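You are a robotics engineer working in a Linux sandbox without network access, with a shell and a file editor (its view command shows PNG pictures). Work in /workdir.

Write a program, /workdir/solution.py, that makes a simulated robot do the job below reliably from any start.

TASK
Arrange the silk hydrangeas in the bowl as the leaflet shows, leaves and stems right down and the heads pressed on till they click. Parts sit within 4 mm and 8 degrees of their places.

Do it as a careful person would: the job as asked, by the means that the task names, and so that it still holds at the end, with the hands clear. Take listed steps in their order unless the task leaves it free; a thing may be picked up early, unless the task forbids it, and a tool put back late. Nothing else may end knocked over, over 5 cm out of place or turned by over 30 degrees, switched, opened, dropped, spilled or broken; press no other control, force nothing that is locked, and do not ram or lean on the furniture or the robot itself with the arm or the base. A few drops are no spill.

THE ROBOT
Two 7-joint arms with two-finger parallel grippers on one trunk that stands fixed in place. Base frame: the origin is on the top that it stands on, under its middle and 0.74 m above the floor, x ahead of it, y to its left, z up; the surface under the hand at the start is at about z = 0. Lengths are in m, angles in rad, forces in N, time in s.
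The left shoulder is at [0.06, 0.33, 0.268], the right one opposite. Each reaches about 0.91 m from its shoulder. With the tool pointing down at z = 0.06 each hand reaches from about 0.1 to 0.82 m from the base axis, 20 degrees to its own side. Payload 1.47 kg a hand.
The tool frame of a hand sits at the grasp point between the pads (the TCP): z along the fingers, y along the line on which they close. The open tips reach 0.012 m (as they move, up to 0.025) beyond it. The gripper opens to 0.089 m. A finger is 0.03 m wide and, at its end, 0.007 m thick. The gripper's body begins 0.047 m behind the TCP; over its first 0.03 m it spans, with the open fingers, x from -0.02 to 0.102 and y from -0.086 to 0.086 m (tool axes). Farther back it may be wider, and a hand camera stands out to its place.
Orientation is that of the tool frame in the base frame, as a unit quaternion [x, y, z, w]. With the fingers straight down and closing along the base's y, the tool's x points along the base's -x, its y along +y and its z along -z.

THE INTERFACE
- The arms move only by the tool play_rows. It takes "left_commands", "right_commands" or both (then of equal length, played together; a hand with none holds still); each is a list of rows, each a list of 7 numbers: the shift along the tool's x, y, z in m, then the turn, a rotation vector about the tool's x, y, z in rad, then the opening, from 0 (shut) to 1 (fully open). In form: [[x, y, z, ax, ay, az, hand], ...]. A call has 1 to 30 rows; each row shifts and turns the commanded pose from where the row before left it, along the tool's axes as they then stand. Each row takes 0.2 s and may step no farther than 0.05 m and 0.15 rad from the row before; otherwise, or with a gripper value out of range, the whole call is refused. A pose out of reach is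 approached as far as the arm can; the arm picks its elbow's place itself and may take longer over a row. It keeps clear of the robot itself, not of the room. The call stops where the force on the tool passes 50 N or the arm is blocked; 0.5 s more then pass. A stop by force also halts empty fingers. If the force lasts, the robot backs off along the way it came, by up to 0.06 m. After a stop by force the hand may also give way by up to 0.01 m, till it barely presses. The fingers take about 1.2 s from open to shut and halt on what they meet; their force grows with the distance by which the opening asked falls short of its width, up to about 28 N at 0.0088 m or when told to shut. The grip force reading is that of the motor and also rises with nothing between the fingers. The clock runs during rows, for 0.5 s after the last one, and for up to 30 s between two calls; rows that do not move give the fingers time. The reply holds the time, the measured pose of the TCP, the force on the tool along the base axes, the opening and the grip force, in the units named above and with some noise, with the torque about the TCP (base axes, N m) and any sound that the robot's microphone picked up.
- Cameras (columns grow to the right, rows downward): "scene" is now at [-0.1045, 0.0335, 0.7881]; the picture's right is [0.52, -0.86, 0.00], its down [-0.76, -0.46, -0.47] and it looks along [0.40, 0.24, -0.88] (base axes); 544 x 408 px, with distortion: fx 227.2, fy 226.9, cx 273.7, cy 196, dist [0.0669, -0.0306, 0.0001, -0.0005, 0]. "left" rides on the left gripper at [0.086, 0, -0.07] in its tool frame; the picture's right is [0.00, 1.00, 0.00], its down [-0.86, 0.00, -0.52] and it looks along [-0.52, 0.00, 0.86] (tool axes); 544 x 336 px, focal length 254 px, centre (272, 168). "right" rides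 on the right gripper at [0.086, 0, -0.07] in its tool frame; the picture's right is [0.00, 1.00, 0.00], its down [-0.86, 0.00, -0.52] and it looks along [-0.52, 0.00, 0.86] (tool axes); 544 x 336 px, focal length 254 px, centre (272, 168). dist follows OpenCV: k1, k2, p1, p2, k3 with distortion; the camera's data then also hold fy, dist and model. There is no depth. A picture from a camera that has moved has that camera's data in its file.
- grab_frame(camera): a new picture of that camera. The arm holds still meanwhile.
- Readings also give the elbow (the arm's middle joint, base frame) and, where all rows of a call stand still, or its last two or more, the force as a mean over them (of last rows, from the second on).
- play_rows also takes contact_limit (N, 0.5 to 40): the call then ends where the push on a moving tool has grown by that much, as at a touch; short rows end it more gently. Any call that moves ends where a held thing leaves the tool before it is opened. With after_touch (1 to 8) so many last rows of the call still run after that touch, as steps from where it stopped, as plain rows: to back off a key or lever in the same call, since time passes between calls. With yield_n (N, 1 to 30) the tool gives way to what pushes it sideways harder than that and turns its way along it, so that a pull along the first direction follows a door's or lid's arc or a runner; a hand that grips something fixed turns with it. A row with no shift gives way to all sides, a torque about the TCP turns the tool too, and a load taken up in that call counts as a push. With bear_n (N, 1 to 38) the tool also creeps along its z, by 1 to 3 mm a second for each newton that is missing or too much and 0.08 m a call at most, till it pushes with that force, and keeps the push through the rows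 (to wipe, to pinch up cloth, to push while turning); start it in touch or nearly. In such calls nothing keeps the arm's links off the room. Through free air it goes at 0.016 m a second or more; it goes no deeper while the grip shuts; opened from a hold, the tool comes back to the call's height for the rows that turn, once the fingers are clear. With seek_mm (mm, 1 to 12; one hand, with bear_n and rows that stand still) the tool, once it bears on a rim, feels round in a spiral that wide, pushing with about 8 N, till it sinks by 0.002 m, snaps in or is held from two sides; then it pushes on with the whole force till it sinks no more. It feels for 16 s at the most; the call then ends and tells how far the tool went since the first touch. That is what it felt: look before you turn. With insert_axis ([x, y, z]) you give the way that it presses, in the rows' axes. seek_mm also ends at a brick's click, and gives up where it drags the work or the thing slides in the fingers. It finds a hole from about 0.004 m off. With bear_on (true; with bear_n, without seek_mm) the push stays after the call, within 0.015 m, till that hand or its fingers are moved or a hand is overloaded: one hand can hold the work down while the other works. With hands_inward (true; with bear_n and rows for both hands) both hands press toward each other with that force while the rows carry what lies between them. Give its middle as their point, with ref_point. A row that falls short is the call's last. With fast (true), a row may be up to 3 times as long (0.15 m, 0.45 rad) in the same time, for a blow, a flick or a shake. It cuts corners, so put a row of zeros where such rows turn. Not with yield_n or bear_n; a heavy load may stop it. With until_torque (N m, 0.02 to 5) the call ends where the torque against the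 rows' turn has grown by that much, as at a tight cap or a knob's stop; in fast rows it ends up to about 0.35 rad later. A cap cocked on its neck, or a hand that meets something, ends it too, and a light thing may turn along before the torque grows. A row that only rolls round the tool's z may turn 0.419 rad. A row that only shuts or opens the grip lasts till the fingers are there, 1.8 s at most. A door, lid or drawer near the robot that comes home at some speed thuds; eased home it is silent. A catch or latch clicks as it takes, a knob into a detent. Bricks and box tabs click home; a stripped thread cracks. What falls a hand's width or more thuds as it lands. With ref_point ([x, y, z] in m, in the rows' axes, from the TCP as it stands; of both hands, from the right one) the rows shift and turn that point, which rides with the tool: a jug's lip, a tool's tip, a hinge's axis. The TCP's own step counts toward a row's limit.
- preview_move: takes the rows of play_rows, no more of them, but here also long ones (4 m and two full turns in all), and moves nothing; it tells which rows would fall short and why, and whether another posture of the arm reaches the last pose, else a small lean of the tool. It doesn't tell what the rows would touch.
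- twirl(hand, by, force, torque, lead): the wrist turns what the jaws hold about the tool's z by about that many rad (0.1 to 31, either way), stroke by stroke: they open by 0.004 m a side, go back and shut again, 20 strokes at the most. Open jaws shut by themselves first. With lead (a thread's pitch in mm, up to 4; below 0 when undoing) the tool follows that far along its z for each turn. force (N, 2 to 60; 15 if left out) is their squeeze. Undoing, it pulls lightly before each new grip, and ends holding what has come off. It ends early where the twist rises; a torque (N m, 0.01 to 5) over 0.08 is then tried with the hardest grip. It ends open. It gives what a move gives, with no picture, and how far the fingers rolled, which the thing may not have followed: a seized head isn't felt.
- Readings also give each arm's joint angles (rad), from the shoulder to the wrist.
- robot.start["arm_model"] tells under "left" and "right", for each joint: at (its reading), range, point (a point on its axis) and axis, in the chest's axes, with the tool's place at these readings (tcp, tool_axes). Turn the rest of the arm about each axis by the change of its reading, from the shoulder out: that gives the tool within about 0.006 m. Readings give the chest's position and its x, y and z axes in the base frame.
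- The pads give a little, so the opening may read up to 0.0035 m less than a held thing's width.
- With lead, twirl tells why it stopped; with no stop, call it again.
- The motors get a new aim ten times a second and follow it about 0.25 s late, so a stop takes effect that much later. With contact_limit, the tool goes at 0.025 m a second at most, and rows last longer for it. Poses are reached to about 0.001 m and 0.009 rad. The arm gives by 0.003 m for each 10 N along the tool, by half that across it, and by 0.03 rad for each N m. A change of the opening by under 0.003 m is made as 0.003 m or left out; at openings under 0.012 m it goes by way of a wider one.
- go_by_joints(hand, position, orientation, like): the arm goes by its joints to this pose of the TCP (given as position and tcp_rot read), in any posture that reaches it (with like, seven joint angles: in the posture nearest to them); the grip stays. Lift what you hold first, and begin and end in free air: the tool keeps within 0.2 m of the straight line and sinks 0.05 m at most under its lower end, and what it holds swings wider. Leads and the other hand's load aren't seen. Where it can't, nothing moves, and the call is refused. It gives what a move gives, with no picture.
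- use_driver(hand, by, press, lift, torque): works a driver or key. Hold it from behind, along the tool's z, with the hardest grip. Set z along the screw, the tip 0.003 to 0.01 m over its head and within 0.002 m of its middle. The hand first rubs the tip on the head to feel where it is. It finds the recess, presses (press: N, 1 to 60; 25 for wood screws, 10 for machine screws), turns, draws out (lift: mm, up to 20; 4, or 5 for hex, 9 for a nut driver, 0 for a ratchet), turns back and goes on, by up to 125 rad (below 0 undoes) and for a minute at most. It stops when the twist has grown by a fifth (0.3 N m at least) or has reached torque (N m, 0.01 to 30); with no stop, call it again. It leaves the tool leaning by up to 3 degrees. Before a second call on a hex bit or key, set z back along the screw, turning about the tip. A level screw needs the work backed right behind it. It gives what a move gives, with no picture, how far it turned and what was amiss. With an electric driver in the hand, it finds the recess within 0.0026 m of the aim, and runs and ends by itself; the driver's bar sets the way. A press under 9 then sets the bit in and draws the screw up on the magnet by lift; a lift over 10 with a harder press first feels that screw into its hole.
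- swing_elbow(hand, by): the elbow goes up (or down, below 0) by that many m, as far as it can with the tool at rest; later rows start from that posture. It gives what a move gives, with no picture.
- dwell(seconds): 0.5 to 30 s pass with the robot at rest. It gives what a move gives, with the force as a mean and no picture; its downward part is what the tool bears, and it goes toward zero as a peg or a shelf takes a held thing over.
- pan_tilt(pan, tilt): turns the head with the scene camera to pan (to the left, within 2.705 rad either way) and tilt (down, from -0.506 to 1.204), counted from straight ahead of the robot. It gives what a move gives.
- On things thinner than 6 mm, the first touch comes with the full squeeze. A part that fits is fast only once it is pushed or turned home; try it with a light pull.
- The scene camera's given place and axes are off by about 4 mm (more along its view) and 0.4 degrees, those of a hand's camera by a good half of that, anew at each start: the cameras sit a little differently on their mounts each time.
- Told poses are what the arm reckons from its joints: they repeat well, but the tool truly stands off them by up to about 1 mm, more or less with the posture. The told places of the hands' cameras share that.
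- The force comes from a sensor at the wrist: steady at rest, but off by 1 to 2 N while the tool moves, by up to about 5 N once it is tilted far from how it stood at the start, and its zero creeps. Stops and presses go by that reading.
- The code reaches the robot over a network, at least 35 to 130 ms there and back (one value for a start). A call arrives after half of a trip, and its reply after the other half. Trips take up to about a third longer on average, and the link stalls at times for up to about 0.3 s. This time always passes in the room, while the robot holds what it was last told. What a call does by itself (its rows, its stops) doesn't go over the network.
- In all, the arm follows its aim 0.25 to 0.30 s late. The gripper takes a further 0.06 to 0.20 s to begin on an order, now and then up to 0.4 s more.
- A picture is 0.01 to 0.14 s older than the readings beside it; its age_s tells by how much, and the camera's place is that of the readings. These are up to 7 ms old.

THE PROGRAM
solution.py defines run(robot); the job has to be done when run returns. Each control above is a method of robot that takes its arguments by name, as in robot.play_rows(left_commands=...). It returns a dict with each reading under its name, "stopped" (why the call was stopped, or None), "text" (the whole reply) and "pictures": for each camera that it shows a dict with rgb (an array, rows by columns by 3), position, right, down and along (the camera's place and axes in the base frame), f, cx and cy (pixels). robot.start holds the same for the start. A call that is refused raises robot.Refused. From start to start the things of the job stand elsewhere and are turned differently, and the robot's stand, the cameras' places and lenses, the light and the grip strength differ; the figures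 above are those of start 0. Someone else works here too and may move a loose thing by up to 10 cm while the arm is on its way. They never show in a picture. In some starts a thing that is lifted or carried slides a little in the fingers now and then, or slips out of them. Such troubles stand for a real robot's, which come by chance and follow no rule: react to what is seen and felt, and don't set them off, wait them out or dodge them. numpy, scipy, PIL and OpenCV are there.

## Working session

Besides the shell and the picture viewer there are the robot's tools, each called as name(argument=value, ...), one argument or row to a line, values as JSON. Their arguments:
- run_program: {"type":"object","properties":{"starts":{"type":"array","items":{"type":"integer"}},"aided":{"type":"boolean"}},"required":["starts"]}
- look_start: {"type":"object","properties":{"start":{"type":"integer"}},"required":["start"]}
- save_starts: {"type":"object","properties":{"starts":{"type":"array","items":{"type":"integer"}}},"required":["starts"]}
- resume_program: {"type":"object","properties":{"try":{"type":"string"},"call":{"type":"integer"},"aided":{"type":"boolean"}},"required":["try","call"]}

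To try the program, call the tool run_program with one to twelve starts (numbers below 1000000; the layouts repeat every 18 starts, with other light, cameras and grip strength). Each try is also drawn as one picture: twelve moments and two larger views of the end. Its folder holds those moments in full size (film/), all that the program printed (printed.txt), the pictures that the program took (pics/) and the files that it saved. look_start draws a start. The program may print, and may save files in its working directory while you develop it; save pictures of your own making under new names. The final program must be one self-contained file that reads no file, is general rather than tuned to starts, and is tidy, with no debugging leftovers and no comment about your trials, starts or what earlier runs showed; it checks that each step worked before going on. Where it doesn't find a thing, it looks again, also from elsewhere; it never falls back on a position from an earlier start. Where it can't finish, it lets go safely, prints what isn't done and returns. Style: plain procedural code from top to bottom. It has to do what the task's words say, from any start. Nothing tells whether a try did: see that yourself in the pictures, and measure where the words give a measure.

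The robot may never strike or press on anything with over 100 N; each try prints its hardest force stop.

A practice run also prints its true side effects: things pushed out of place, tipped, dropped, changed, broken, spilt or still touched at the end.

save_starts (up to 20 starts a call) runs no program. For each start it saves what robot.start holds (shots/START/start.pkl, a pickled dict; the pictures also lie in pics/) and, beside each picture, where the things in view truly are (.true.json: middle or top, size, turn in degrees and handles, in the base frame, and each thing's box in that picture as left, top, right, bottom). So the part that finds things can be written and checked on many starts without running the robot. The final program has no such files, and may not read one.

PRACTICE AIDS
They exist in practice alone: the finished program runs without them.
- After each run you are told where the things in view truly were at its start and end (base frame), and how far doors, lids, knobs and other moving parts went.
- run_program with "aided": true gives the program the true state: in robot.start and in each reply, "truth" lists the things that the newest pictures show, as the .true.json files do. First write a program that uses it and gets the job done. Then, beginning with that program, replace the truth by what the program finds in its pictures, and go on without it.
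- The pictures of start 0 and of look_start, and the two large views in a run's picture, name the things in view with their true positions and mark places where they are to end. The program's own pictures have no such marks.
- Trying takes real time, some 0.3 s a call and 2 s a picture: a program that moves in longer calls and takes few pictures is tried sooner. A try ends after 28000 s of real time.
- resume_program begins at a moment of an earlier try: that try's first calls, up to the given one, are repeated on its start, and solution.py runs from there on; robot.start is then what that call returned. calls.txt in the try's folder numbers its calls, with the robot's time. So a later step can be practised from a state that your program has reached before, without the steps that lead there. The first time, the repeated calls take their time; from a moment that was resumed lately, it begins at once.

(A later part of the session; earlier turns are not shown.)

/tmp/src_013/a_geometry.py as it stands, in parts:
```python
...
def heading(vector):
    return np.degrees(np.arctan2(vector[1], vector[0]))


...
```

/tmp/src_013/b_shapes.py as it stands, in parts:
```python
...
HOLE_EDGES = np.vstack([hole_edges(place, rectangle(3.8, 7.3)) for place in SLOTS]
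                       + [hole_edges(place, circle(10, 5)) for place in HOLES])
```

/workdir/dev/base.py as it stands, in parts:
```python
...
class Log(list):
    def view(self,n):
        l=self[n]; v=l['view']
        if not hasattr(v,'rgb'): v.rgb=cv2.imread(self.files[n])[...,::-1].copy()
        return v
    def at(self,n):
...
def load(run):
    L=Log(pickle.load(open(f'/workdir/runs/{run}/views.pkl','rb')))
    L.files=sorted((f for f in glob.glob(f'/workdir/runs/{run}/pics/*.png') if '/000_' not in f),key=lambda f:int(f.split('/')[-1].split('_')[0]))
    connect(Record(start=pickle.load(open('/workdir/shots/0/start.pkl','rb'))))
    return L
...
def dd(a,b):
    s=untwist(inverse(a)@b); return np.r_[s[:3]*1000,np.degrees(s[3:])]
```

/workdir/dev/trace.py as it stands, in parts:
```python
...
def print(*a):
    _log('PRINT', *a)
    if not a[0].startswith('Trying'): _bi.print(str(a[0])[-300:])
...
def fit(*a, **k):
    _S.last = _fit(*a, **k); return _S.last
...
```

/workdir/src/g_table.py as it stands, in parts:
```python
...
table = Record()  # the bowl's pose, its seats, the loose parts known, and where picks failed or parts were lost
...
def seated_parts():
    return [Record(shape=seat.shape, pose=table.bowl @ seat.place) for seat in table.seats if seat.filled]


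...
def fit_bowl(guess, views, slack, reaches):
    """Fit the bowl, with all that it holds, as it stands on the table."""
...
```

View /workdir/dev/v.png

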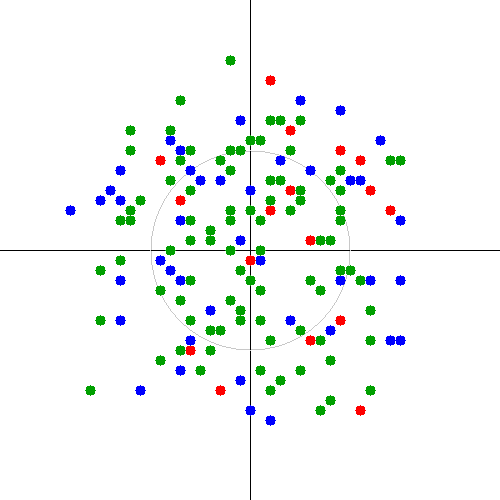

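```bash
cd /workdir; awk '$1>165' runs/016_start1/out.txt | grep -v "found short\|found long" | cut -c1-180 | head -50; echo; grep -v "found short\|found long" runs/016_start20/out.txt | awk '$1>225' | cut -c1-180 | head -60
```

```text
 167.2    hold inspect v31 2 0.50 [-0.1  0.  -0.1 -0.   0.2  0.1] ERR [ 0.3  0.  -0.5] tilt 0.4/1
 167.2 TRIAL 210 [0.5 1.5] yield [20.2 20.2] end [-0.7  0.9] [0.2 0.3 0.9] 1.1 s tilt 0.3 pivot [-0.1 -0.1  0.2] grip [-0.4 -0.7 -0.5] []
 167.2   put_in [-62.0, -36.0, -20.0] yaw -149
 169.0    hold put_in v33 2 0.72 [-0.1  0.2  0.3  0.6  0.4 -0.2] ERR [ 0.6  0.6 -0.5] tilt 0.7/1
 171.5    sink 7 high 18.1 False [0.5 0.3] [-0.4 -0.1 -0.2] True
 172.7 PRINT Trying again: the leaf stopped 18 mm above its seat.
 178.9    hold inspect v36 3 0.60 [ 0.3 -0.2 -0.2 -0.5 -1.2 -0.2] ERR [ 0.2  0.7 -1.2] tilt 1.4/0
 178.9   put_in [-62.0, -36.0, -20.0] yaw -149
 180.8    hold put_in v38 2 0.74 [ 0.1  0.2  1.   0.5  0.9 -0.2] ERR [-0.4  0.8 -0.9] tilt 0.8/1
 183.4    sink 7 high 17.0 False [-0.9  0.5] [-0.8 -0.1  0.4] True
 184.6 PRINT Trying again: the leaf stopped 17 mm above its seat.
 191.4    hold inspect v41 3 0.58 [ 0.1 -0.   0.2 -0.2 -0.1 -0.1] ERR [ 0.4  0.3 -0.7] tilt 0.4/1
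 191.4   put_in [-62.0, -36.0, -20.0] yaw -149
 193.3    hold put_in v43 2 0.76 [ 0.2  0.3  0.6  0.7  0.9 -0.4] ERR [ 0.5  0.4 -0.3] tilt 1.2/1
 195.8    sink 7 high 18.3 False [-0.2  0.6] [-0.3 -0.2 -0.2] True
 197.0 PRINT Trying again: the leaf stopped 18 mm above its seat.
 203.9    hold inspect v46 3 0.58 [-0.   0.1  0.4  0.1  0.2 -0. ] ERR [ 0.8  0.6 -0.3] tilt 0.1/1
 203.9   put_in [-62.0, -36.0, -20.0] yaw -149
 205.8    hold put_in v48 2 0.78 [ 0.4  0.2  0.4  0.5  0.4 -0.5] ERR [ 0.7  0.1 -0.6] tilt 0.7/1
 208.2    sink 7 high 18.3 False [0.2 0.2] [-0.8  0.4  0.4] True
 209.4 PRINT Trying again: the leaf stopped 18 mm above its seat.
 220.7 foam 0.8056594133377075 [300. 288.  68.]
 220.7    seat leaf True v50 0.84 [ 0.2 -0.2 -0.1  0.4  2.3 -0.6] ERR [ 1.9 -2.   1.1] tilt 0.0/3
 220.7 CHECK_BOWL v51 [296.8 287.9  73.2] 0.03 []
 233.7    hold inspect v53 3 0.56 [ 0.2  0.  -0.8  0.  -0.3 -0.5] ERR [ 0.3  0.4 -1. ] tilt 0.4/1
 233.7   put_in [-62.0, -36.0, -20.0] yaw -149
 235.7    hold put_in v55 2 0.75 [0.1 0.2 1.1 0.5 0.8 0.1] ERR [-0.4  0.6 -0.9] tilt 1.0/1
 238.1    sink 7 high 17.9 False [ 0.6 -0.2] [-1.2 -0.4  0.9] True
 239.3 PRINT Trying again: the leaf stopped 18 mm above its seat.
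 246.1    hold inspect v58 3 0.60 [-0.2  0.  -0.  -0.  -0.4 -0. ] ERR [ 0.3  0.8 -0.8] tilt 0.7/1
 246.1   put_in [-62.0, -36.0, -20.0] yaw -149
 248.1    hold put_in v60 2 0.73 [0.3 0.2 1.1 0.6 1.1 0.1] ERR [ 0.2  0.1 -0.7] tilt 1.2/2
 250.6    sink 7 high 17.3 False [0.3 0.4] [-0.7 -0.2  0.3] True
 251.8 PRINT Trying again: the leaf stopped 17 mm above its seat.
 258.6    hold inspect v63 3 0.54 [-0.4  0.1  0.8  0.   0.5 -0. ] ERR [-0.   1.6 -0.5] tilt 0.6/2
 258.6   put_in [-62.0, -36.0, -20.0] yaw -149
 260.5    hold put_in v65 2 0.77 [0.3 0.2 0.5 0.5 0.8 0.4] ERR [ 0.   0.4 -0.1] tilt 0.9/1
 263.1    sink 7 high 17.6 False [0.1 0.4] [-1.2  0.2  0.5] True
 264.3 PRINT Trying again: the leaf stopped 18 mm above its seat.
 271.7    hold inspect v68 3 0.56 [ 0.2 -0.1 -0.  -0.1 -0.1 -0.1] ERR [ 0.7  0.9 -0.5] tilt 0.2/1
 271.7   put_in [-62.0, -36.0, -20.0] yaw -148
 273.8    hold put_in v70 2 0.77 [0.3 0.2 0.4 0.5 0.8 0.2] ERR [-0.5  0.8 -0.6] tilt 1.0/1
 276.3    sink 7 high 18.8 False [ 0.4 -0.2] [-0.5 -0.2 -0.4] True
 277.5 PRINT Trying again: the leaf stopped 19 mm above its seat.
 284.4    hold inspect v73 3 0.57 [ 0.3  0.  -0.6  0.1 -0.6  0.1] ERR [ 0.9  1.4 -0.5] tilt 0.8/1
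 284.4   put_in [-62.0, -36.0, -20.0] yaw -149
 286.4    hold put_in v75 2 0.73 [0.3 0.2 0.8 0.5 1.1 0.3] ERR [ 0.3  0.3 -0.1] tilt 1.3/2
 288.9    sink 7 high 17.6 False [-0.3  0.1] [-0.3 -0.2 -0.4] True
 290.1 PRINT Trying again: the leaf stopped 18 mm above its seat.
 302.2 foam 0.8067183494567871 [300. 288.  68.]

 227.8    sink 7 high 17.0 False [0.9 0.5] [ 0.   0.8 -0.1] True
 230.6    sink 9 high -0.0 False [-1.8 -0.1] [-0.2  3.2 -1.6] True
 237.6    hold inspect v45 2 0.72 [ 1.5  0.4  0.8  0.5 -3.9 -0. ] ERR [ 0.1 -0.  -1.3] tilt 3.8/4
 237.6 TRIAL 90 [-0.9 -0.1] again [17. -0.] end [-0.1  1.8] [ 2.5  0.  -1.4] 2.8 s tilt 0.5 pivot [ 1.5  0.8 -3.9] grip [-1.4 -0.1  0.1] 
 245.1    sink 7 high 20.5 False [0.5 0.2] [-0.4  0.8  0. ] True
 248.5    sink 7 high 20.6 False [ 0.8 -0.2] [-0.3  0.5  0.5] True
 251.8    sink 7 high 19.6 False [-0.8  0.2] [-0.8  0.5  1.2] True
 255.1    sink 7 high 18.8 False [-0.   0.1] [-0.2  0.6  0.3] True
 262.5    hold inspect v47 2 0.74 [-0.  -0.1  0.1  0.1  0.   0.3] ERR [-0.4 -0.7 -1. ] tilt 0.2/0
 262.5 TRIAL 90 [ 0.9 -0.3] feel [20.5 20.6 19.6 18.8] end [0.1 0. ] [0.  0.  0.3] 10.0 s tilt 0.4 pivot [-0.   0.1  0. ] grip [ 0.1  0.7 -3.8]  F[-0.3  1.5  4.4] F[0.3 0.8 4. ] F[
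 269.4    sink 7 high 20.5 False [0.3 0.5] [-0.6  0.3  0.7] True
 270.4   play put_in left False {'step': 0.004, 'contact_limit': 10, 'yield_n': 1} [  1.1  -1.  -25.4  -0.2  -0.1  -0.1] [-0.3  0.5  0.5] []
 277.2    hold inspect v49 2 0.76 [ 0.2  0.3 -0.3  0.5 -0.1  0.4] ERR [-0.9  0.1 -1.1] tilt 0.7/0
 277.2 TRIAL 90 [ 0.1 -0.7] yield [20.5 20.5] end [ 0.5 -0.8] [-0.1  0.3  0.9] 1.0 s tilt 0.3 pivot [ 0.2 -0.3 -0.1] grip [ 0.1  0.7 -3.8] []
 277.2   put_in [0.0, 72.0, -20.0] yaw 90
 280.8    hold put_in v51 2 0.65 [-0.6 -0.2  0.9 -0.3  0.4 -0.1] ERR [-0.4 -1.3  0.1] tilt 0.6/1
 283.1    sink 7 high 20.1 False [-0.1  0.1] [-0.1  0.5  0.3] True
 284.3 PRINT Trying again: the leaf stopped 20 mm above its seat.
 291.8    hold inspect v54 3 0.78 [-0.1 -0.3  0.3 -0.3  0.2 -0.6] ERR [-0.5 -0.6 -0.9] tilt 0.5/1
 291.8   put_in [0.0, 72.0, -20.0] yaw 90
 294.7    hold put_in v56 2 0.74 [-0.2 -0.1  0.3 -0.2  0.2  0.5] ERR [-0.3 -1.5  0.1] tilt 0.5/1
 297.1    sink 7 high 20.3 False [0.4 0.2] [-0.7  0.5  0.4] True
 298.3 PRINT Trying again: the leaf stopped 20 mm above its seat.
 306.4    hold inspect v59 3 0.80 [ 0.  -0.  -0.1  0.  -0.   0.2] ERR [-0.3 -0.9 -1.1] tilt 0.0/0
 306.4   put_in [0.0, 72.0, -20.0] yaw 90
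 309.1    hold put_in v61 2 0.63 [-0.  -0.5  0.1 -0.7  0.1  0.3] ERR [-0.2 -0.5 -1.3] tilt 1.0/1
 311.4    sink 7 high 20.2 False [0.9 0.4] [-0.3  0.6  0.5] True
 312.6 PRINT Trying again: the leaf stopped 20 mm above its seat.
 320.2    hold inspect v64 3 0.77 [ 0.   0.   0.  -0.   0.1 -0. ] ERR [ 0.3 -0.4 -0.8] tilt 0.2/0
 320.2   put_in [0.0, 72.0, -20.0] yaw 90
 322.9    hold put_in v66 2 0.70 [-0.2 -0.6  0.3 -0.8 -0.1  0.6] ERR [ 0.1 -0.8  0. ] tilt 0.7/0
 325.2    sink 7 high 19.8 False [-0.3  0.3] [-0.6  0.7  1. ] True
 326.4 PRINT Trying again: the leaf stopped 20 mm above its seat.
 337.7 foam 0.7271739840507507 [300. 288.  68.]
 337.7    seat leaf True v68 0.86 [ 0.   1.8 -0.1 -0.1  2.6  1.4] ERR [3.  1.3 1.1] tilt 0.0/3
 337.7    seat leaf True v68 0.86 [ 1.1  1.3  0.1 -0.4  2.2  0.9] ERR [0.7 2.9 1.1] tilt 0.0/3
 337.7 CHECK_BOWL v69 [296.1 287.8  73.2] 0.37 []
 349.0    hold inspect v71 3 0.80 [ 0.   0.1 -0.1  0.2 -0.1 -0.2] ERR [ 0.2 -0.6 -1.7] tilt 0.4/0
 349.0   put_in [0.0, 72.0, -20.0] yaw 91
 351.7    hold put_in v73 2 0.74 [-0.4 -0.5  0.4 -0.8  0.1  0.3] ERR [ 0.2 -0.7 -0.3] tilt 0.8/1
 354.8    sink 7 high 19.5 False [ 0.5 -0.8] [-0.3  0.3  0.4] True
 356.0 PRINT Trying again: the leaf stopped 20 mm above its seat.
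 364.3    hold inspect v76 3 0.77 [ 0.  -0.  -0.  -0.1  0.   0.1] ERR [-0.3 -0.7 -1.3] tilt 0.2/1
 364.3   put_in [0.0, 72.0, -20.0] yaw 91
 367.0    hold put_in v78 2 0.74 [-0.1 -0.6  0.3 -0.7  0.1  0.7] ERR [-0.3  0.1 -1.1] tilt 0.8/1
 369.3    sink 7 high 19.5 False [ 0.8 -0.1] [-0.6  0.6  0.6] True
 370.5 PRINT Trying again: the leaf stopped 20 mm above its seat.
 377.8    hold inspect v81 3 0.78 [-0.2 -0.1  0.3 -0.2  0.2  0. ] ERR [ 0.2 -0.6 -0.7] tilt 0.3/1
 377.8   put_in [0.0, 72.0, -20.0] yaw 90
 380.5    hold put_in v83 2 0.66 [ 0.4 -0.6 -0.3 -0.8 -0.2  0.5] ERR [-0.6  0.3 -1.3] tilt 0.9/0
 383.7    sink 7 high 18.8 False [-0.2 -0.1] [-0.7  0.2  0.6] True
 384.9 PRINT Trying again: the leaf stopped 19 mm above its seat.
 392.2    hold inspect v86 3 0.82 [ 0.2  0.2 -0.3  0.4  0.   0.3] ERR [-0.4  0.2 -1. ] tilt 0.6/0
 392.2   put_in [0.0, 72.0, -20.0] yaw 90
 394.9    hold put_in v88 2 0.75 [-0.2 -0.4  0.5 -0.6 -0.   0.2] ERR [-0.3 -0.2 -0.6] tilt 0.7/1
 397.3    sink 7 high 19.0 False [ 0.1 -0.2] [-0.4  0.7  0.6] True
 398.5 PRINT Trying again: the leaf stopped 19 mm above its seat.
 406.0    hold inspect v91 3 0.79 [-0.  -0.3  0.3 -0.5 -0.1 -0.3] ERR [ 0.1 -0.8 -0.8] tilt 0.4/1
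 406.0   put_in [0.0, 72.0, -20.0] yaw 91
 408.7    hold put_in v93 2 0.69 [-0.1 -0.3  0.  -0.4  0.   0.2] ERR [ 0.2  0.1 -1.1] tilt 0.3/0
```

```bash
cd /workdir; cat > dev/u14.py <<'EOF'
exec(open('/workdir/dev/base.py').read())
def bowl_truth(l,bowl):
    P,Q=[],[]
    for t in l['truth']:
        if t['name']=='flower bowl': return np.r_[(np.array(t['centre'])-bowl[:3,3])[:2]*1000,(t['yaw']+90-heading(bowl[:3,0])+30)%60-30]
    return None
for run in sys.argv[1:]:
    L=load(run); out=[]
    for n,l in enumerate(L):
        if l['who']=='inspect' and l['hand']=='left' and l['load'] and l['load'][0]=='left':
            v=L.at(n); seen,s=fit_bowl(table.bowl,[v],1.5,(4,2))
            h,sh=fit([('green',HOLE_EDGES)],seen,[v],(1.5,1.5,.1,.1,.1,1.5),reaches=(3,2))
            d,e=dd(table.bowl,seen),dd(table.bowl,h)
            out.append(np.r_[n,len(l['seated']),s*10,d[[0,1,5]],sh*10,e[[0,1,5]]])
    out=np.array(out); print(run); print(out[::1 if len(sys.argv)<3 else 3])
EOF
python3 dev/u14.py 016_start20; python3 dev/u14.py 013_start4
```

```text
016_start20
[[ 12.    0.    8.7  -0.9   0.4  -0.1   8.5  -0.7   0.3  -0.1]
 [ 14.    0.    8.8  -0.9   0.3   0.    8.4  -0.7   0.1  -0.1]
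 [ 16.    0.    8.7  -0.9   0.4  -0.    8.   -0.8   0.3  -0.1]
 [ 18.    0.    8.8  -1.2   0.3   0.1   8.2  -1.    0.2   0. ]
 [ 25.    1.    6.1  -1.   -0.1   0.2   7.   -0.9  -0.    0.3]
 [ 27.    1.    6.8  -0.8  -0.5   0.3   7.3  -0.6  -0.5   0.3]
 [ 29.    1.    6.6  -1.4  -0.3  -0.1   7.6  -1.4  -0.2  -0.1]
 [ 31.    1.    6.5  -1.2  -0.2  -0.    7.1  -1.2  -0.1   0. ]
 [ 36.    1.    6.7  -1.3  -0.3   0.    7.1  -1.1  -0.4  -0. ]
 [ 43.    2.    6.7  -0.4   0.5   0.    7.9  -0.6   0.5  -0.1]
 [ 45.    2.    6.6  -1.6  -0.1   1.    8.2  -1.9  -0.4   1.3]
 [ 47.    2.    6.7  -1.7  -0.4   1.    7.9  -2.1  -0.6   1.3]
 [ 49.    2.    6.6  -1.5  -0.4   1.1   8.1  -1.9  -0.6   1.3]
 [ 54.    2.    7.3  -1.6  -0.3   1.1   7.8  -1.9  -0.5   1.2]
 [ 59.    2.    7.   -1.5  -0.6   1.1   7.8  -1.9  -0.7   1.2]
 [ 64.    2.    6.9  -1.6  -0.4   1.    7.4  -2.1  -0.6   1.1]
 [ 71.    2.    7.3  -1.   -0.1   0.8   7.8  -1.3  -0.2   0.8]
 [ 76.    2.    6.9  -1.   -0.    0.9   8.   -1.3  -0.2   0.9]
 [ 81.    2.    7.1  -1.1  -0.3   0.8   7.4  -1.4  -0.4   0.8]
 [ 86.    2.    7.4  -0.8  -0.2   0.8   7.9  -1.   -0.3   0.7]
 [ 91.    2.    7.1  -1.1  -0.1   0.8   7.5  -1.5  -0.3   0.8]
 [ 98.    2.    7.5  -0.7   0.1   0.7   7.8  -1.   -0.    0.6]
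 [103.    2.    7.2  -0.7   0.    0.7   7.7  -1.   -0.    0.7]
 [108.    2.    7.5  -0.8  -0.    0.7   8.1  -1.   -0.    0.6]
 [113.    2.    7.3  -0.4   0.    0.7   7.7  -0.7  -0.1   0.7]
 [118.    2.    7.   -0.8   0.1   0.7   7.7  -1.1   0.1   0.6]
 [125.    2.    7.4  -0.6  -0.1   0.4   7.8  -0.9  -0.3   0.3]
 [130.    2.    7.4  -0.7  -0.2   0.3   7.9  -0.8  -0.2   0.3]]
013_start4
[[ 12.    0.    8.6  -0.6  -0.4  -0.1   8.2  -0.3  -0.5  -0.1]
 [ 19.    1.    5.5  -0.9   0.4  -0.1   5.4  -0.6   0.3   0.1]
 [ 26.    2.    6.7  -0.   -0.    0.    7.9  -0.2  -0.1  -0.1]
 [ 31.    2.    7.   -0.3   0.2   0.    7.5  -0.5  -0.1   0.1]
 [ 38.    3.    5.3   0.3   0.4   0.    6.2   0.4   0.5   0. ]
 [ 43.    3.    5.6   0.1   0.2   0.    6.1   0.2   0.3  -0. ]
 [ 50.    4.    6.5   0.1   0.5   0.1   7.4  -0.2   0.6  -0.1]
 [ 57.    5.    5.8   0.5   0.6  -0.1   4.9   0.5   0.5  -0.2]
 [ 67.    6.    5.5   1.2   0.2  -0.    4.1   0.3   0.4  -0.5]
 [ 74.    7.    5.    1.3   0.9  -0.    3.5   0.9   0.8   0.5]
 [ 81.    8.    4.9   1.3   0.4  -0.1   3.    0.9   0.5  -0. ]
 [ 88.    9.    5.1   0.3   0.3   0.    3.1   0.2   0.4  -0.2]
 [ 95.   10.    5.    0.6  -0.2  -0.2   2.7   0.4  -0.2   0.2]
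 [102.   11.    4.6   0.3   0.2   0.1   1.6  -0.1  -0.    0.1]
 [109.   12.    5.    1.4  -0.3  -0.1   0.9   1.8   0.   -0.4]
 [123.   13.    4.4   0.5   0.1  -0.1   0.7   0.8   0.1  -0.6]
 [128.   14.    3.3   1.3   0.6  -0.2   0.4   1.7   0.7   0. ]
 [133.   15.    3.3   1.7  -0.5  -0.1   0.5   2.1  -0.5  -0.4]
 [138.   16.    3.3   1.1   0.8  -0.1   0.3   0.5   0.9   0.1]
 [143.   17.    3.2   0.5   1.   -0.2   0.8   0.4   0.4  -0.3]
 [148.   18.    3.1   0.3  -0.6   0.    0.6  -0.    0.3  -0.1]
 [153.   19.    2.5   0.8   0.3  -0.1   0.7   0.4   0.3  -0.2]]
```

```bash
cd /workdir; cat > dev/u15.py <<'EOF'
exec(open('/workdir/dev/base.py').read())
for run in sys.argv[1:]:
    L=load(run)
    for line in open(f'/workdir/runs/{run}/out.txt'):
        if 'CHECK_BOWL' in line:
            n=int(line.split('CHECK_BOWL v')[1].split()[0]); ns=[k for k in range(n-3,n) if L[k]['who']=='look_round']
            L.at(ns[0]); views=[L.view(k) for k in ns]; b=table.bowl
            seen,s=fit_bowl(b,views,5,(10,6,3,2))
            h,sh=fit([('green',HOLE_EDGES)],seen,views,(2,2,.1,.1,.1,2),reaches=(3,2,2,2))
            g,sg=fit([('green',HOLE_EDGES)],b,views,(.5,.5,.1,.1,.1,.5),reaches=(3,2))
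            each=[dd(b,fit([('green',HOLE_EDGES)],h,[v],(2,2,.1,.1,.1,2),reaches=(3,2,2,2))[0])[[0,1,5]] for v in views]
            print(run[4:],n,L[ns[0]]['hand'][0],len(seated_parts()),'all %.2f'%s,dd(b,seen)[[0,1,5]],'holes %.2f'%sh,dd(b,h)[[0,1,5]],'old',dd(b,g)[[0,1,5]],'each',*each)
EOF
python3 dev/u15.py 016_start20 016_start21 016_start1 013_start4 013_start6 013_start9 013_start11 013_start12 013_start15 013_start17
```

```text
start20 69 r 2 all 0.59 [-1.6 -0.9  1.2] holes 0.62 [-1.3 -0.9  1.2] old [-0.6 -0.2  0.4] each [-1.8 -1.2  1.2] [-0.7 -1.2  1.2]
start20 96 r 2 all 0.59 [-0.8 -0.8  0.9] holes 0.54 [-0.9 -0.9  0.7] old [-0.3 -0.2  0.1] each [-1.2 -0.8  0.7] [-0.5 -1.3  1.6]
start20 123 r 2 all 0.60 [-1.  -0.1  0.8] holes 0.58 [-0.6 -0.3  0.7] old [-0.1  0.   0.3] each [-0.8 -0.5  0.8] [-0.  -0.   0.6]
start21 64 r 2 all 0.52 [-1.7  1.2  1.8] holes 0.48 [-1.1  1.1  1.8] old [-0.4  0.2  0.5] each [-1.2  0.8  2. ] [-1.1  1.4  1.9]
start21 146 l 6 all 0.52 [-0.5 -0.2  0.5] holes 0.50 [-0.7 -0.6  0.5] old [-0.5 -0.4  0.3] each [-0.9 -1.3  0.8] [-0.8 -0.5  0.5] [-0.8 -0.5  0.5]
start1 51 r 1 all 0.56 [-1.5  0.9 -0.7] holes 0.49 [-1.2  0.9 -1. ] old [-0.2  0.  -0.1] each [-1.3  1.  -1. ] [-0.5  1.1 -1. ]
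start1 78 r 1 all 0.52 [-1.1  1.  -0.3] holes 0.47 [-0.6  1.1 -0.5] old [-0.   0.1  0. ] each [-0.4  1.1 -0.8] [-0.1  1.  -0.4]
start1 105 r 1 all 0.51 [-1.2  1.  -0.3] holes 0.43 [-1.2  0.9 -0.6] old [-0.1 -0.1  0.2] each [-1.3  1.  -0.6] [-0.   0.   0.4]
start4 65 l 6 all 0.46 [ 0.3  0.2 -0.2] holes 0.48 [-0.1 -0.1 -0.2] old [-0.  -0.  -0.1] each [-0.2 -0.2  0. ] [ 0.  -0.  -0.3] [ 0.   0.1 -0.2]
start4 117 l 13 all 0.38 [ 0.5  0.1 -0.1] holes 0.04 [-0.1 -0.7 -0.1] old [-0.1 -0.2  0.1] each [-0.6 -0.5 -0. ] [-0.3 -0.6  0.4] [-0.3 -1.3  0.4]
start4 159 l 20 all 0.29 [ 0.2  0.8 -0.2] holes 0.03 [ 0.4  1.2 -0.2] old [ 0.   0.1 -0.1] each [ 0.7  0.9 -0.7] [ 0.1  1.3 -0.3] [ 1.6  0.1 -0.4]
start6 73 l 6 all 0.47 [ 0.2  0.3 -0.2] holes 0.47 [ 0.1 -0.1  0. ] old [ 0.1 -0.   0. ] each [-0.  -0.1  0.2] [ 0.2 -0.1  0.1] [ 0.4 -0.  -0.1]
start6 125 l 13 all 0.40 [ 0.2  0.4 -0.3] holes 0.04 [-0.6 -0.2 -0.3] old [-0.  -0.   0.1] each [-0.9 -0.1 -0.2] [ 0.7 -0.4  0.1] [-0.7 -1.  -0.2]
start6 172 l 20 all 0.29 [ 0.3  0.5 -0.1] holes 0.05 [-0.9  0.5 -0.1] old [0.1 0.1 0.1] each [-1.7  0.4  0.2] [-1.6  0.6 -0.5] [-0.1 -0.2 -0.1]
start9 65 l 6 all 0.51 [ 0.4  0.4 -0.1] holes 0.47 [0.1 0.2 0.3] old [0.  0.1 0.1] each [-0.2 -0.2  0.3] [0.4 0.1 0.6] [0.1 0.6 0.1]
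start9 120 l 13 all 0.41 [ 0.7  0.6 -0.2] holes 0.06 [0.8 0.2 0.4] old [-0. -0.  0.] each [1.2 0.9 1.5] [ 1.1 -0.2  0.3] [ 0.5 -0.6  0.2]
start9 162 l 20 all 0.30 [ 0.4  0.3 -0.1] holes 0.04 [-0.2  0.3  0.2] old [-0.   0.1  0.1] each [-0.5 -0.3  0. ] [-0.9  1.1  0.4] [-0.   0.3  0.2]
start11 27 r 0 all 0.72 [0.2 0.4 0.2] holes 0.82 [0.2 0.3 0.2] old [0.1 0.1 0.2] each [0.1 0.3 0.1] [0.2 0.4 0.3]
start11 70 l 6 all 0.53 [ 0.2  0.1 -0.1] holes 0.53 [ 0.   0.1 -0.2] old [-0.  -0.  -0.1] each [-0.2 -0.2  0. ] [-0.3 -0.2 -0.3] [ 0.2  0.1 -0.3]
start11 122 l 13 all 0.49 [0.4 0.1 0.1] holes 0.15 [-0.2 -0.4  0.2] old [-0.1 -0.1  0.1] each [-0.6 -0.8 -0.4] [-0.6 -0.7  0.3] [-0.6 -0.6  0.9]
start11 164 l 20 all 0.33 [0.2 0.3 0.1] holes 0.05 [ 1.1 -0.5  0.5] old [-0.  -0.1  0.1] each [ 1.6 -0.5 -0.2] [-0.4  0.3 -0. ] [ 1.1 -0.7  0.3]
start12 65 l 6 all 0.46 [ 0.2  0.4 -0.2] holes 0.35 [ 0.2 -0.5  0.1] old [ 0.1 -0.3  0.1] each [-0.5 -0.9  0.1] [-0.2 -0.6  0.2] [ 0.5 -0.1 -0.2]
start12 117 l 13 all 0.39 [ 0.2  0.7 -0.3] holes 0.03 [ 0.6  1.4 -0.6] old [-0.  0.  0.] each [ 0.8  2.  -0.3] [ 0.7  1.7 -0.6] [ 0.5  1.2 -0.6]
start12 164 l 20 all 0.28 [ 0.3  0.8 -0.4] holes 0.04 [ 1.9  0.6 -0.7] old [ 0.1 -0.1 -0. ] each [ 1.9  0.6 -0.8] [ 1.1  0.7 -0.7] [ 2.1  0.4 -0.6]
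start15 26 r 0 all 0.67 [-0.5  0.4  0.1] holes 0.72 [-0.2  0.3  0. ] old [-0.1  0.2  0. ] each [ 0.4  0.3 -0.1] [-1.5  0.3  0.1]
start15 99 l 6 all 0.46 [ 0.4  0.4 -0.3] holes 0.21 [ 0.8  0.8 -0.2] old [-0.1 -0.1  0.1] each [0.9 1.5 0.4] [ 0.9  1.7 -0.2] [ 0.5  0.4 -0.3]
start15 158 l 13 all 0.41 [ 0.6  0.7 -0.4] holes 0.04 [0.3 0.1 0.5] old [0.  0.  0.2] each [0.8 0.3 0.9] [0.6 0.  0.2] [ 0.8 -0.2  0.5]
start15 200 l 20 all 0.31 [ 0.4  0.3 -0.4] holes 0.04 [ 0.3  0.5 -0.3] old [0.  0.1 0. ] each [ 0.6  0.9 -0.5] [ 0.1  0.8 -0.2] [ 1.4  0.4 -0.1]
start17 65 l 6 all 0.49 [0.4 0.1 0.1] holes 0.53 [-0.  -0.1  0.1] old [-0.1 -0.1  0. ] each [-0.  -0.   0.3] [ 0.2 -0.2  0.2] [-0.1  0.   0. ]
start17 117 l 13 all 0.45 [0.9 0.3 0.1] holes 0.16 [ 0.4 -0.2  0.3] old [-0.1 -0.1  0. ] each [ 0.2 -0.2  0.4] [ 0.9 -0.5  0.6] [ 0.1 -0.5  0.7]
start17 159 l 20 all 0.29 [0.7 0.3 0.2] holes 0.05 [0.4 1.2 0. ] old [ 0.1  0.1 -0. ] each [-0.   1.2  0.2] [-0.2  1.4  0.5] [1.3 0.7 0.5]
```

```bash
cd /workdir; wc -l src/*; cat dev/build.sh; cat dev/ed.py; cat src/a_geometry.py src/b_shapes.py
```

```text
   79 src/a_geometry.py
  120 src/b_shapes.py
  193 src/c_vision.py
  139 src/d_search.py
  203 src/e_arms.py
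   93 src/f_grasps.py
  163 src/g_table.py
  291 src/h_handling.py
   74 src/i_job.py
 1355 total
#!/bin/bash
cd /workdir; cat src/[a-z]_*.py > solution.py; for f in "$@"; do cat dev/$f.py >> solution.py; done; python3 -m py_compile solution.py && python3 -m pyflakes solution.py 2>/dev/null; wc -l solution.py
def sub(p,a,b):
    s=open(p).read(); assert a in s,(p,a); open(p,'w').write(s.replace(a,b))
def between(p,a,b,new):
    s=open(p).read(); i=s.index(a); j=s.index(b,i) if b else len(s); open(p,'w').write(s[:i]+new+s[j:])
A,B,C,D,E_,F,G,H,I=['/workdir/src/'+n+'.py' for n in 'a_geometry b_shapes c_vision d_search e_arms f_grasps g_table h_handling i_job'.split()]
T='/workdir/dev/trace.py'
from contextlib import suppress
from itertools import product
from types import SimpleNamespace as Record

import cv2
import numpy as np
from scipy.optimize import least_squares
from scipy.spatial import cKDTree
from scipy.spatial.transform import Rotation

MM = 0.001
cv2.setNumThreads(1)


# ---------------------------------------------------------------- poses (4 x 4 matrices)

def frame(position=(0, 0, 0), rotation=np.eye(3)):
    pose = np.eye(4)
    pose[:3, :3], pose[:3, 3] = rotation, position
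    return pose


def shift(x=0.0, y=0.0, z=0.0):
    return frame((x, y, z))


def turn(axis, degrees):
    return frame(rotation=Rotation.from_euler(axis, degrees, degrees=True).as_matrix())


def twist(step):
    return frame(step[:3], cv2.Rodrigues(np.array(step[3:], float))[0])


def untwist(pose):
    return np.r_[pose[:3, 3], Rotation.from_matrix(pose[:3, :3]).as_rotvec()]


def inverse(pose):
    return frame(-pose[:3, :3].T @ pose[:3, 3], pose[:3, :3].T)


def apply(pose, points):
    return np.asarray(points) @ pose[:3, :3].T + pose[:3, 3]


def unit(vectors):
    return vectors / (np.linalg.norm(vectors, axis=-1, keepdims=True) + 1e-12)


def angle_between(a, b):
    return np.degrees(np.arccos(np.clip(unit(np.asarray(a, float)) @ unit(np.asarray(b, float)), -1, 1)))


def gap(a, b):
    """Distance (m) and angle (degrees) between two poses."""
    step = untwist(inverse(a) @ b)
    return np.linalg.norm(step[:3]), np.degrees(np.linalg.norm(step[3:]))


def between(a, b, share):
    return a @ twist(share * untwist(inverse(a) @ b))


def lean(pose, way=(0, 0, 1)):
    """Degrees between the pose's z axis and that way."""
    return angle_between(pose[:3, 2], way)


def heading(vector):
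    return np.degrees(np.arctan2(vector[1], vector[0]))


def circle(count, radius=1.0):
    angles = np.arange(count) * 2 * np.pi / count
    return radius * np.c_[np.cos(angles), np.sin(angles)]


DOWN = turn('y', 180)


# ---------------------------------------------------------------- shapes
# A part's frame has its origin at the end that goes in first and z up along its stalk; a leaf's blade points along x.
# The bowl's origin is the middle of the foam's top. A shape's pieces are (colour, edge samples) pairs, its core is
# a set of points inside it and its halo one of points just outside it.

def skin(rings):
    """Edge samples of a surface lofted through rings of points: each a point and the normals either side."""
    ahead = np.roll(rings, -1, axis=1)
    normals = unit(np.cross(ahead[1:] - rings[:-1], rings[1:] - ahead[:-1]))
    lengthwise = np.stack([(rings[1:] + rings[:-1]) / 2, normals, np.roll(normals, 1, axis=1)], 2)
    crosswise = np.stack([(rings + ahead)[1:-1] / 2, normals[1:], normals[:-1]], 2)
    return np.concatenate([lengthwise.reshape(-1, 3, 3), crosswise.reshape(-1, 3, 3)])


def lathe(profile, section):
    """Skin of a solid whose section is scaled along a profile of (scale, height in mm) pairs."""
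    profile = np.array(profile, float)
    steps = [np.linspace(a, b, int(abs(b[1] - a[1]) / 3) + 1, endpoint=False) for a, b in zip(profile, profile[1:])]
    return skin(np.array([np.c_[scale * section, np.full(len(section), z)]
                          for scale, z in np.vstack(steps + [profile[-1]])]) * MM)


def rectangle(half_x, half_y):
    side = np.array([(1, -1), (1, -0.5), (1, 0), (1, 0.5), (1, 1), (0, 1)])
    return np.vstack([side, -side]) * (half_x, half_y)


def moved(pose, edges):
    return np.concatenate([apply(pose, edges[:, :1]), edges[:, 1:] @ pose[:3, :3].T], 1)


def ring(count, radius, z):
    return np.c_[circle(count, radius), np.full(count, z)] * MM


def blade_points(along, across):
    """Points of the blade; along runs 0..1 from base to tip, across -1..1 from edge to edge."""
    half_width = 27.3 * np.sin(np.pi * along ** 0.78) ** 0.93
    height = 40.5 + 8 * along - 22.4 * along ** 2 + 0.12 * abs(across) * half_width
    return np.stack(np.broadcast_arrays(13.6 + 77.7 * along, across * half_width, height), -1) * MM


def leaf_shape():
    rings = blade_points(np.linspace(0, 0.999, 27)[:, None], np.array([-1.0, 0, 1, 0]))
    rings[:, :, 2] += np.array([0, -0.2, 0, 0.2]) * MM
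    peg = lathe([(0, 0), (1, 0), (1, 41.5), (0, 41.5)], rectangle(1.6, 5.15))
    stalk = moved(shift(z=40.3 * MM) @ turn('y', 90), lathe([(1, 3), (1, 14)], rectangle(1.15, 1.8)))
    blade = blade_points(np.linspace(0.1, 0.9, 7)[:, None], np.array([-0.8, 0, 0.8])).reshape(-1, 3)
    core = np.array([(0, 0, z) for z in range(4, 44, 4)] + [(6, 0, 40), (12, 0, 40)]) * MM
    halo = np.array([(-8, 0, 36), (0, 0, 50), (6, 11, 41), (6, -11, 41), (46, 35, 43), (46, -35, 43), (100, 0, 22)]) * MM
    return Record(name='leaf', kind='leaf', pieces=[('green', np.vstack([skin(rings), peg, stalk]))],
                  core=np.vstack([blade, core]), halo=halo, middle=np.array([40, 0, 36]) * MM)


def stem_shape(name, length):
    profile = [(0, 0), (2.5, 0), (3.4, 2), (3.4, length - 15), (6, length - 15), (6, length - 12),
               (2.6, length - 12), (2.6, length - 1), (0, length)]
    core = np.vstack([ring(1, 0, z) for z in range(length - 3, 2, -4)] + [ring(4, 4.5, length - 13.5)])
    halo = np.vstack([ring(1, 0, length + 6), ring(1, 0, length + 12), ring(1, 0, -8), ring(4, 10, length - 30)])
    return Record(name=name, kind='stem', pieces=[('green', lathe(profile, circle(10)))],
                  core=core, halo=halo, middle=np.array([0, 0, length - 25]) * MM, length=length * MM)


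def head_shape(colour):
    latitudes = np.radians(np.arange(-60, 91, 10))
    ball = lathe([(0, 5.5)] + list(zip(27.8 * np.cos(latitudes), 26.7 + 24.5 * np.sin(latitudes))), circle(24))
    socket = lathe([(0, 0)] + [(5.3, z) for z in range(5)], circle(20))
    core = np.vstack([ring(8, 22, 25), ring(6, 14, 41), ring(6, 14, 11), ring(1, 0, 25)])
    halo = np.vstack([ring(8, 33, 25), ring(6, 27, 46), ring(1, 0, 65)])
    return Record(name=colour + ' head', kind='head', pieces=[(colour, ball), ('green', socket)],
                  core=core, halo=halo, middle=np.array([0, 0, 25]) * MM)


def hole_edges(place, section):
    return moved(place, lathe([(0, -0.05), (1, 0), (0, 0.05)], section)) * np.array([1, -1, -1])[:, None]


def finger_edges(opening):
    """The straight edges of both pads, in the tool's axes."""
    tip = tip_reach(opening) / MM
    pad = lathe([(0, tip - 26), (1, tip - 26), (1, tip), (0, tip)], rectangle(15, 3.5))
    x, z = pad[:, 0, 0] / MM, pad[:, 0, 2] / MM - tip
    pad = pad[(z > np.where(x < 14, -22, -12)) & (np.hypot(abs(x) - 15, z) > 3)]
    return np.vstack([moved(shift(y=side * (opening / 2 + 3.5 * MM)), pad) for side in (-1, 1)])


def tip_reach(opening):
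    """How far the fingertips reach beyond the TCP."""
    return np.interp(opening / MM, (0, 11, 27, 53, 89), (24, 24.8, 24.9, 22, 12)) * MM


def hand_boxes(opening):
    """Boxes (low and high corner, tool axes) that cover a hand; the first eight are its fingers."""
    inner, tip = opening / 2 / MM, tip_reach(opening) / MM
    finger = np.array([[(-15, inner, tip - 37), (15, inner + 7, tip)],
                       [(-13, inner, tip - 42), (13, inner + 13, tip - 9)],
                       [(-14, inner + 4, -47), (14, inner + 26, tip - 40)],
                       [(-8, inner + 13, -85), (8, min(inner + 51, 86), tip - 53)]])
    rest = [[(-28, -52, -150), (32, 52, -47)], [(-56, -17, -120), (40, 17, -80)], [(72, -15, -97), (110, 15, -63)],
            [(35, -6, -125), (80, 6, -85)], [(-45, -45, -270), (45, 45, -120)]]
    return np.concatenate([finger, np.sort(finger * (1, -1, 1), 1), rest]) * MM


def corners(box):
    return np.array(np.meshgrid(*box.T)).reshape(3, -1).T


LEAF = leaf_shape()
LONG_STEM, SHORT_STEM = stem_shape('long stem', 105), stem_shape('short stem', 69)
WHITE_HEAD, BLUE_HEAD, PINK_HEAD = head_shape('white'), head_shape('blue'), head_shape('pink')

FULL_OPENING = 88.8 * MM
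FOAM_RADIUS = 82 * MM
SLOTS = [turn('z', angle) @ shift(x=71.7 * MM) for angle in range(30, 360, 60)]
HOLES = [np.eye(4)] + [turn('z', angle) @ shift(x=60 * MM) for angle in range(0, 360, 60)]
FOAM_EDGES = lathe([(0, -0.05), (1, 0), (0, 0.05)], circle(72, FOAM_RADIUS / MM))
HOLE_EDGES = np.vstack([hole_edges(place, rectangle(3.8, 7.3)) for place in SLOTS]
                       + [hole_edges(place, circle(10, 5)) for place in HOLES])
```

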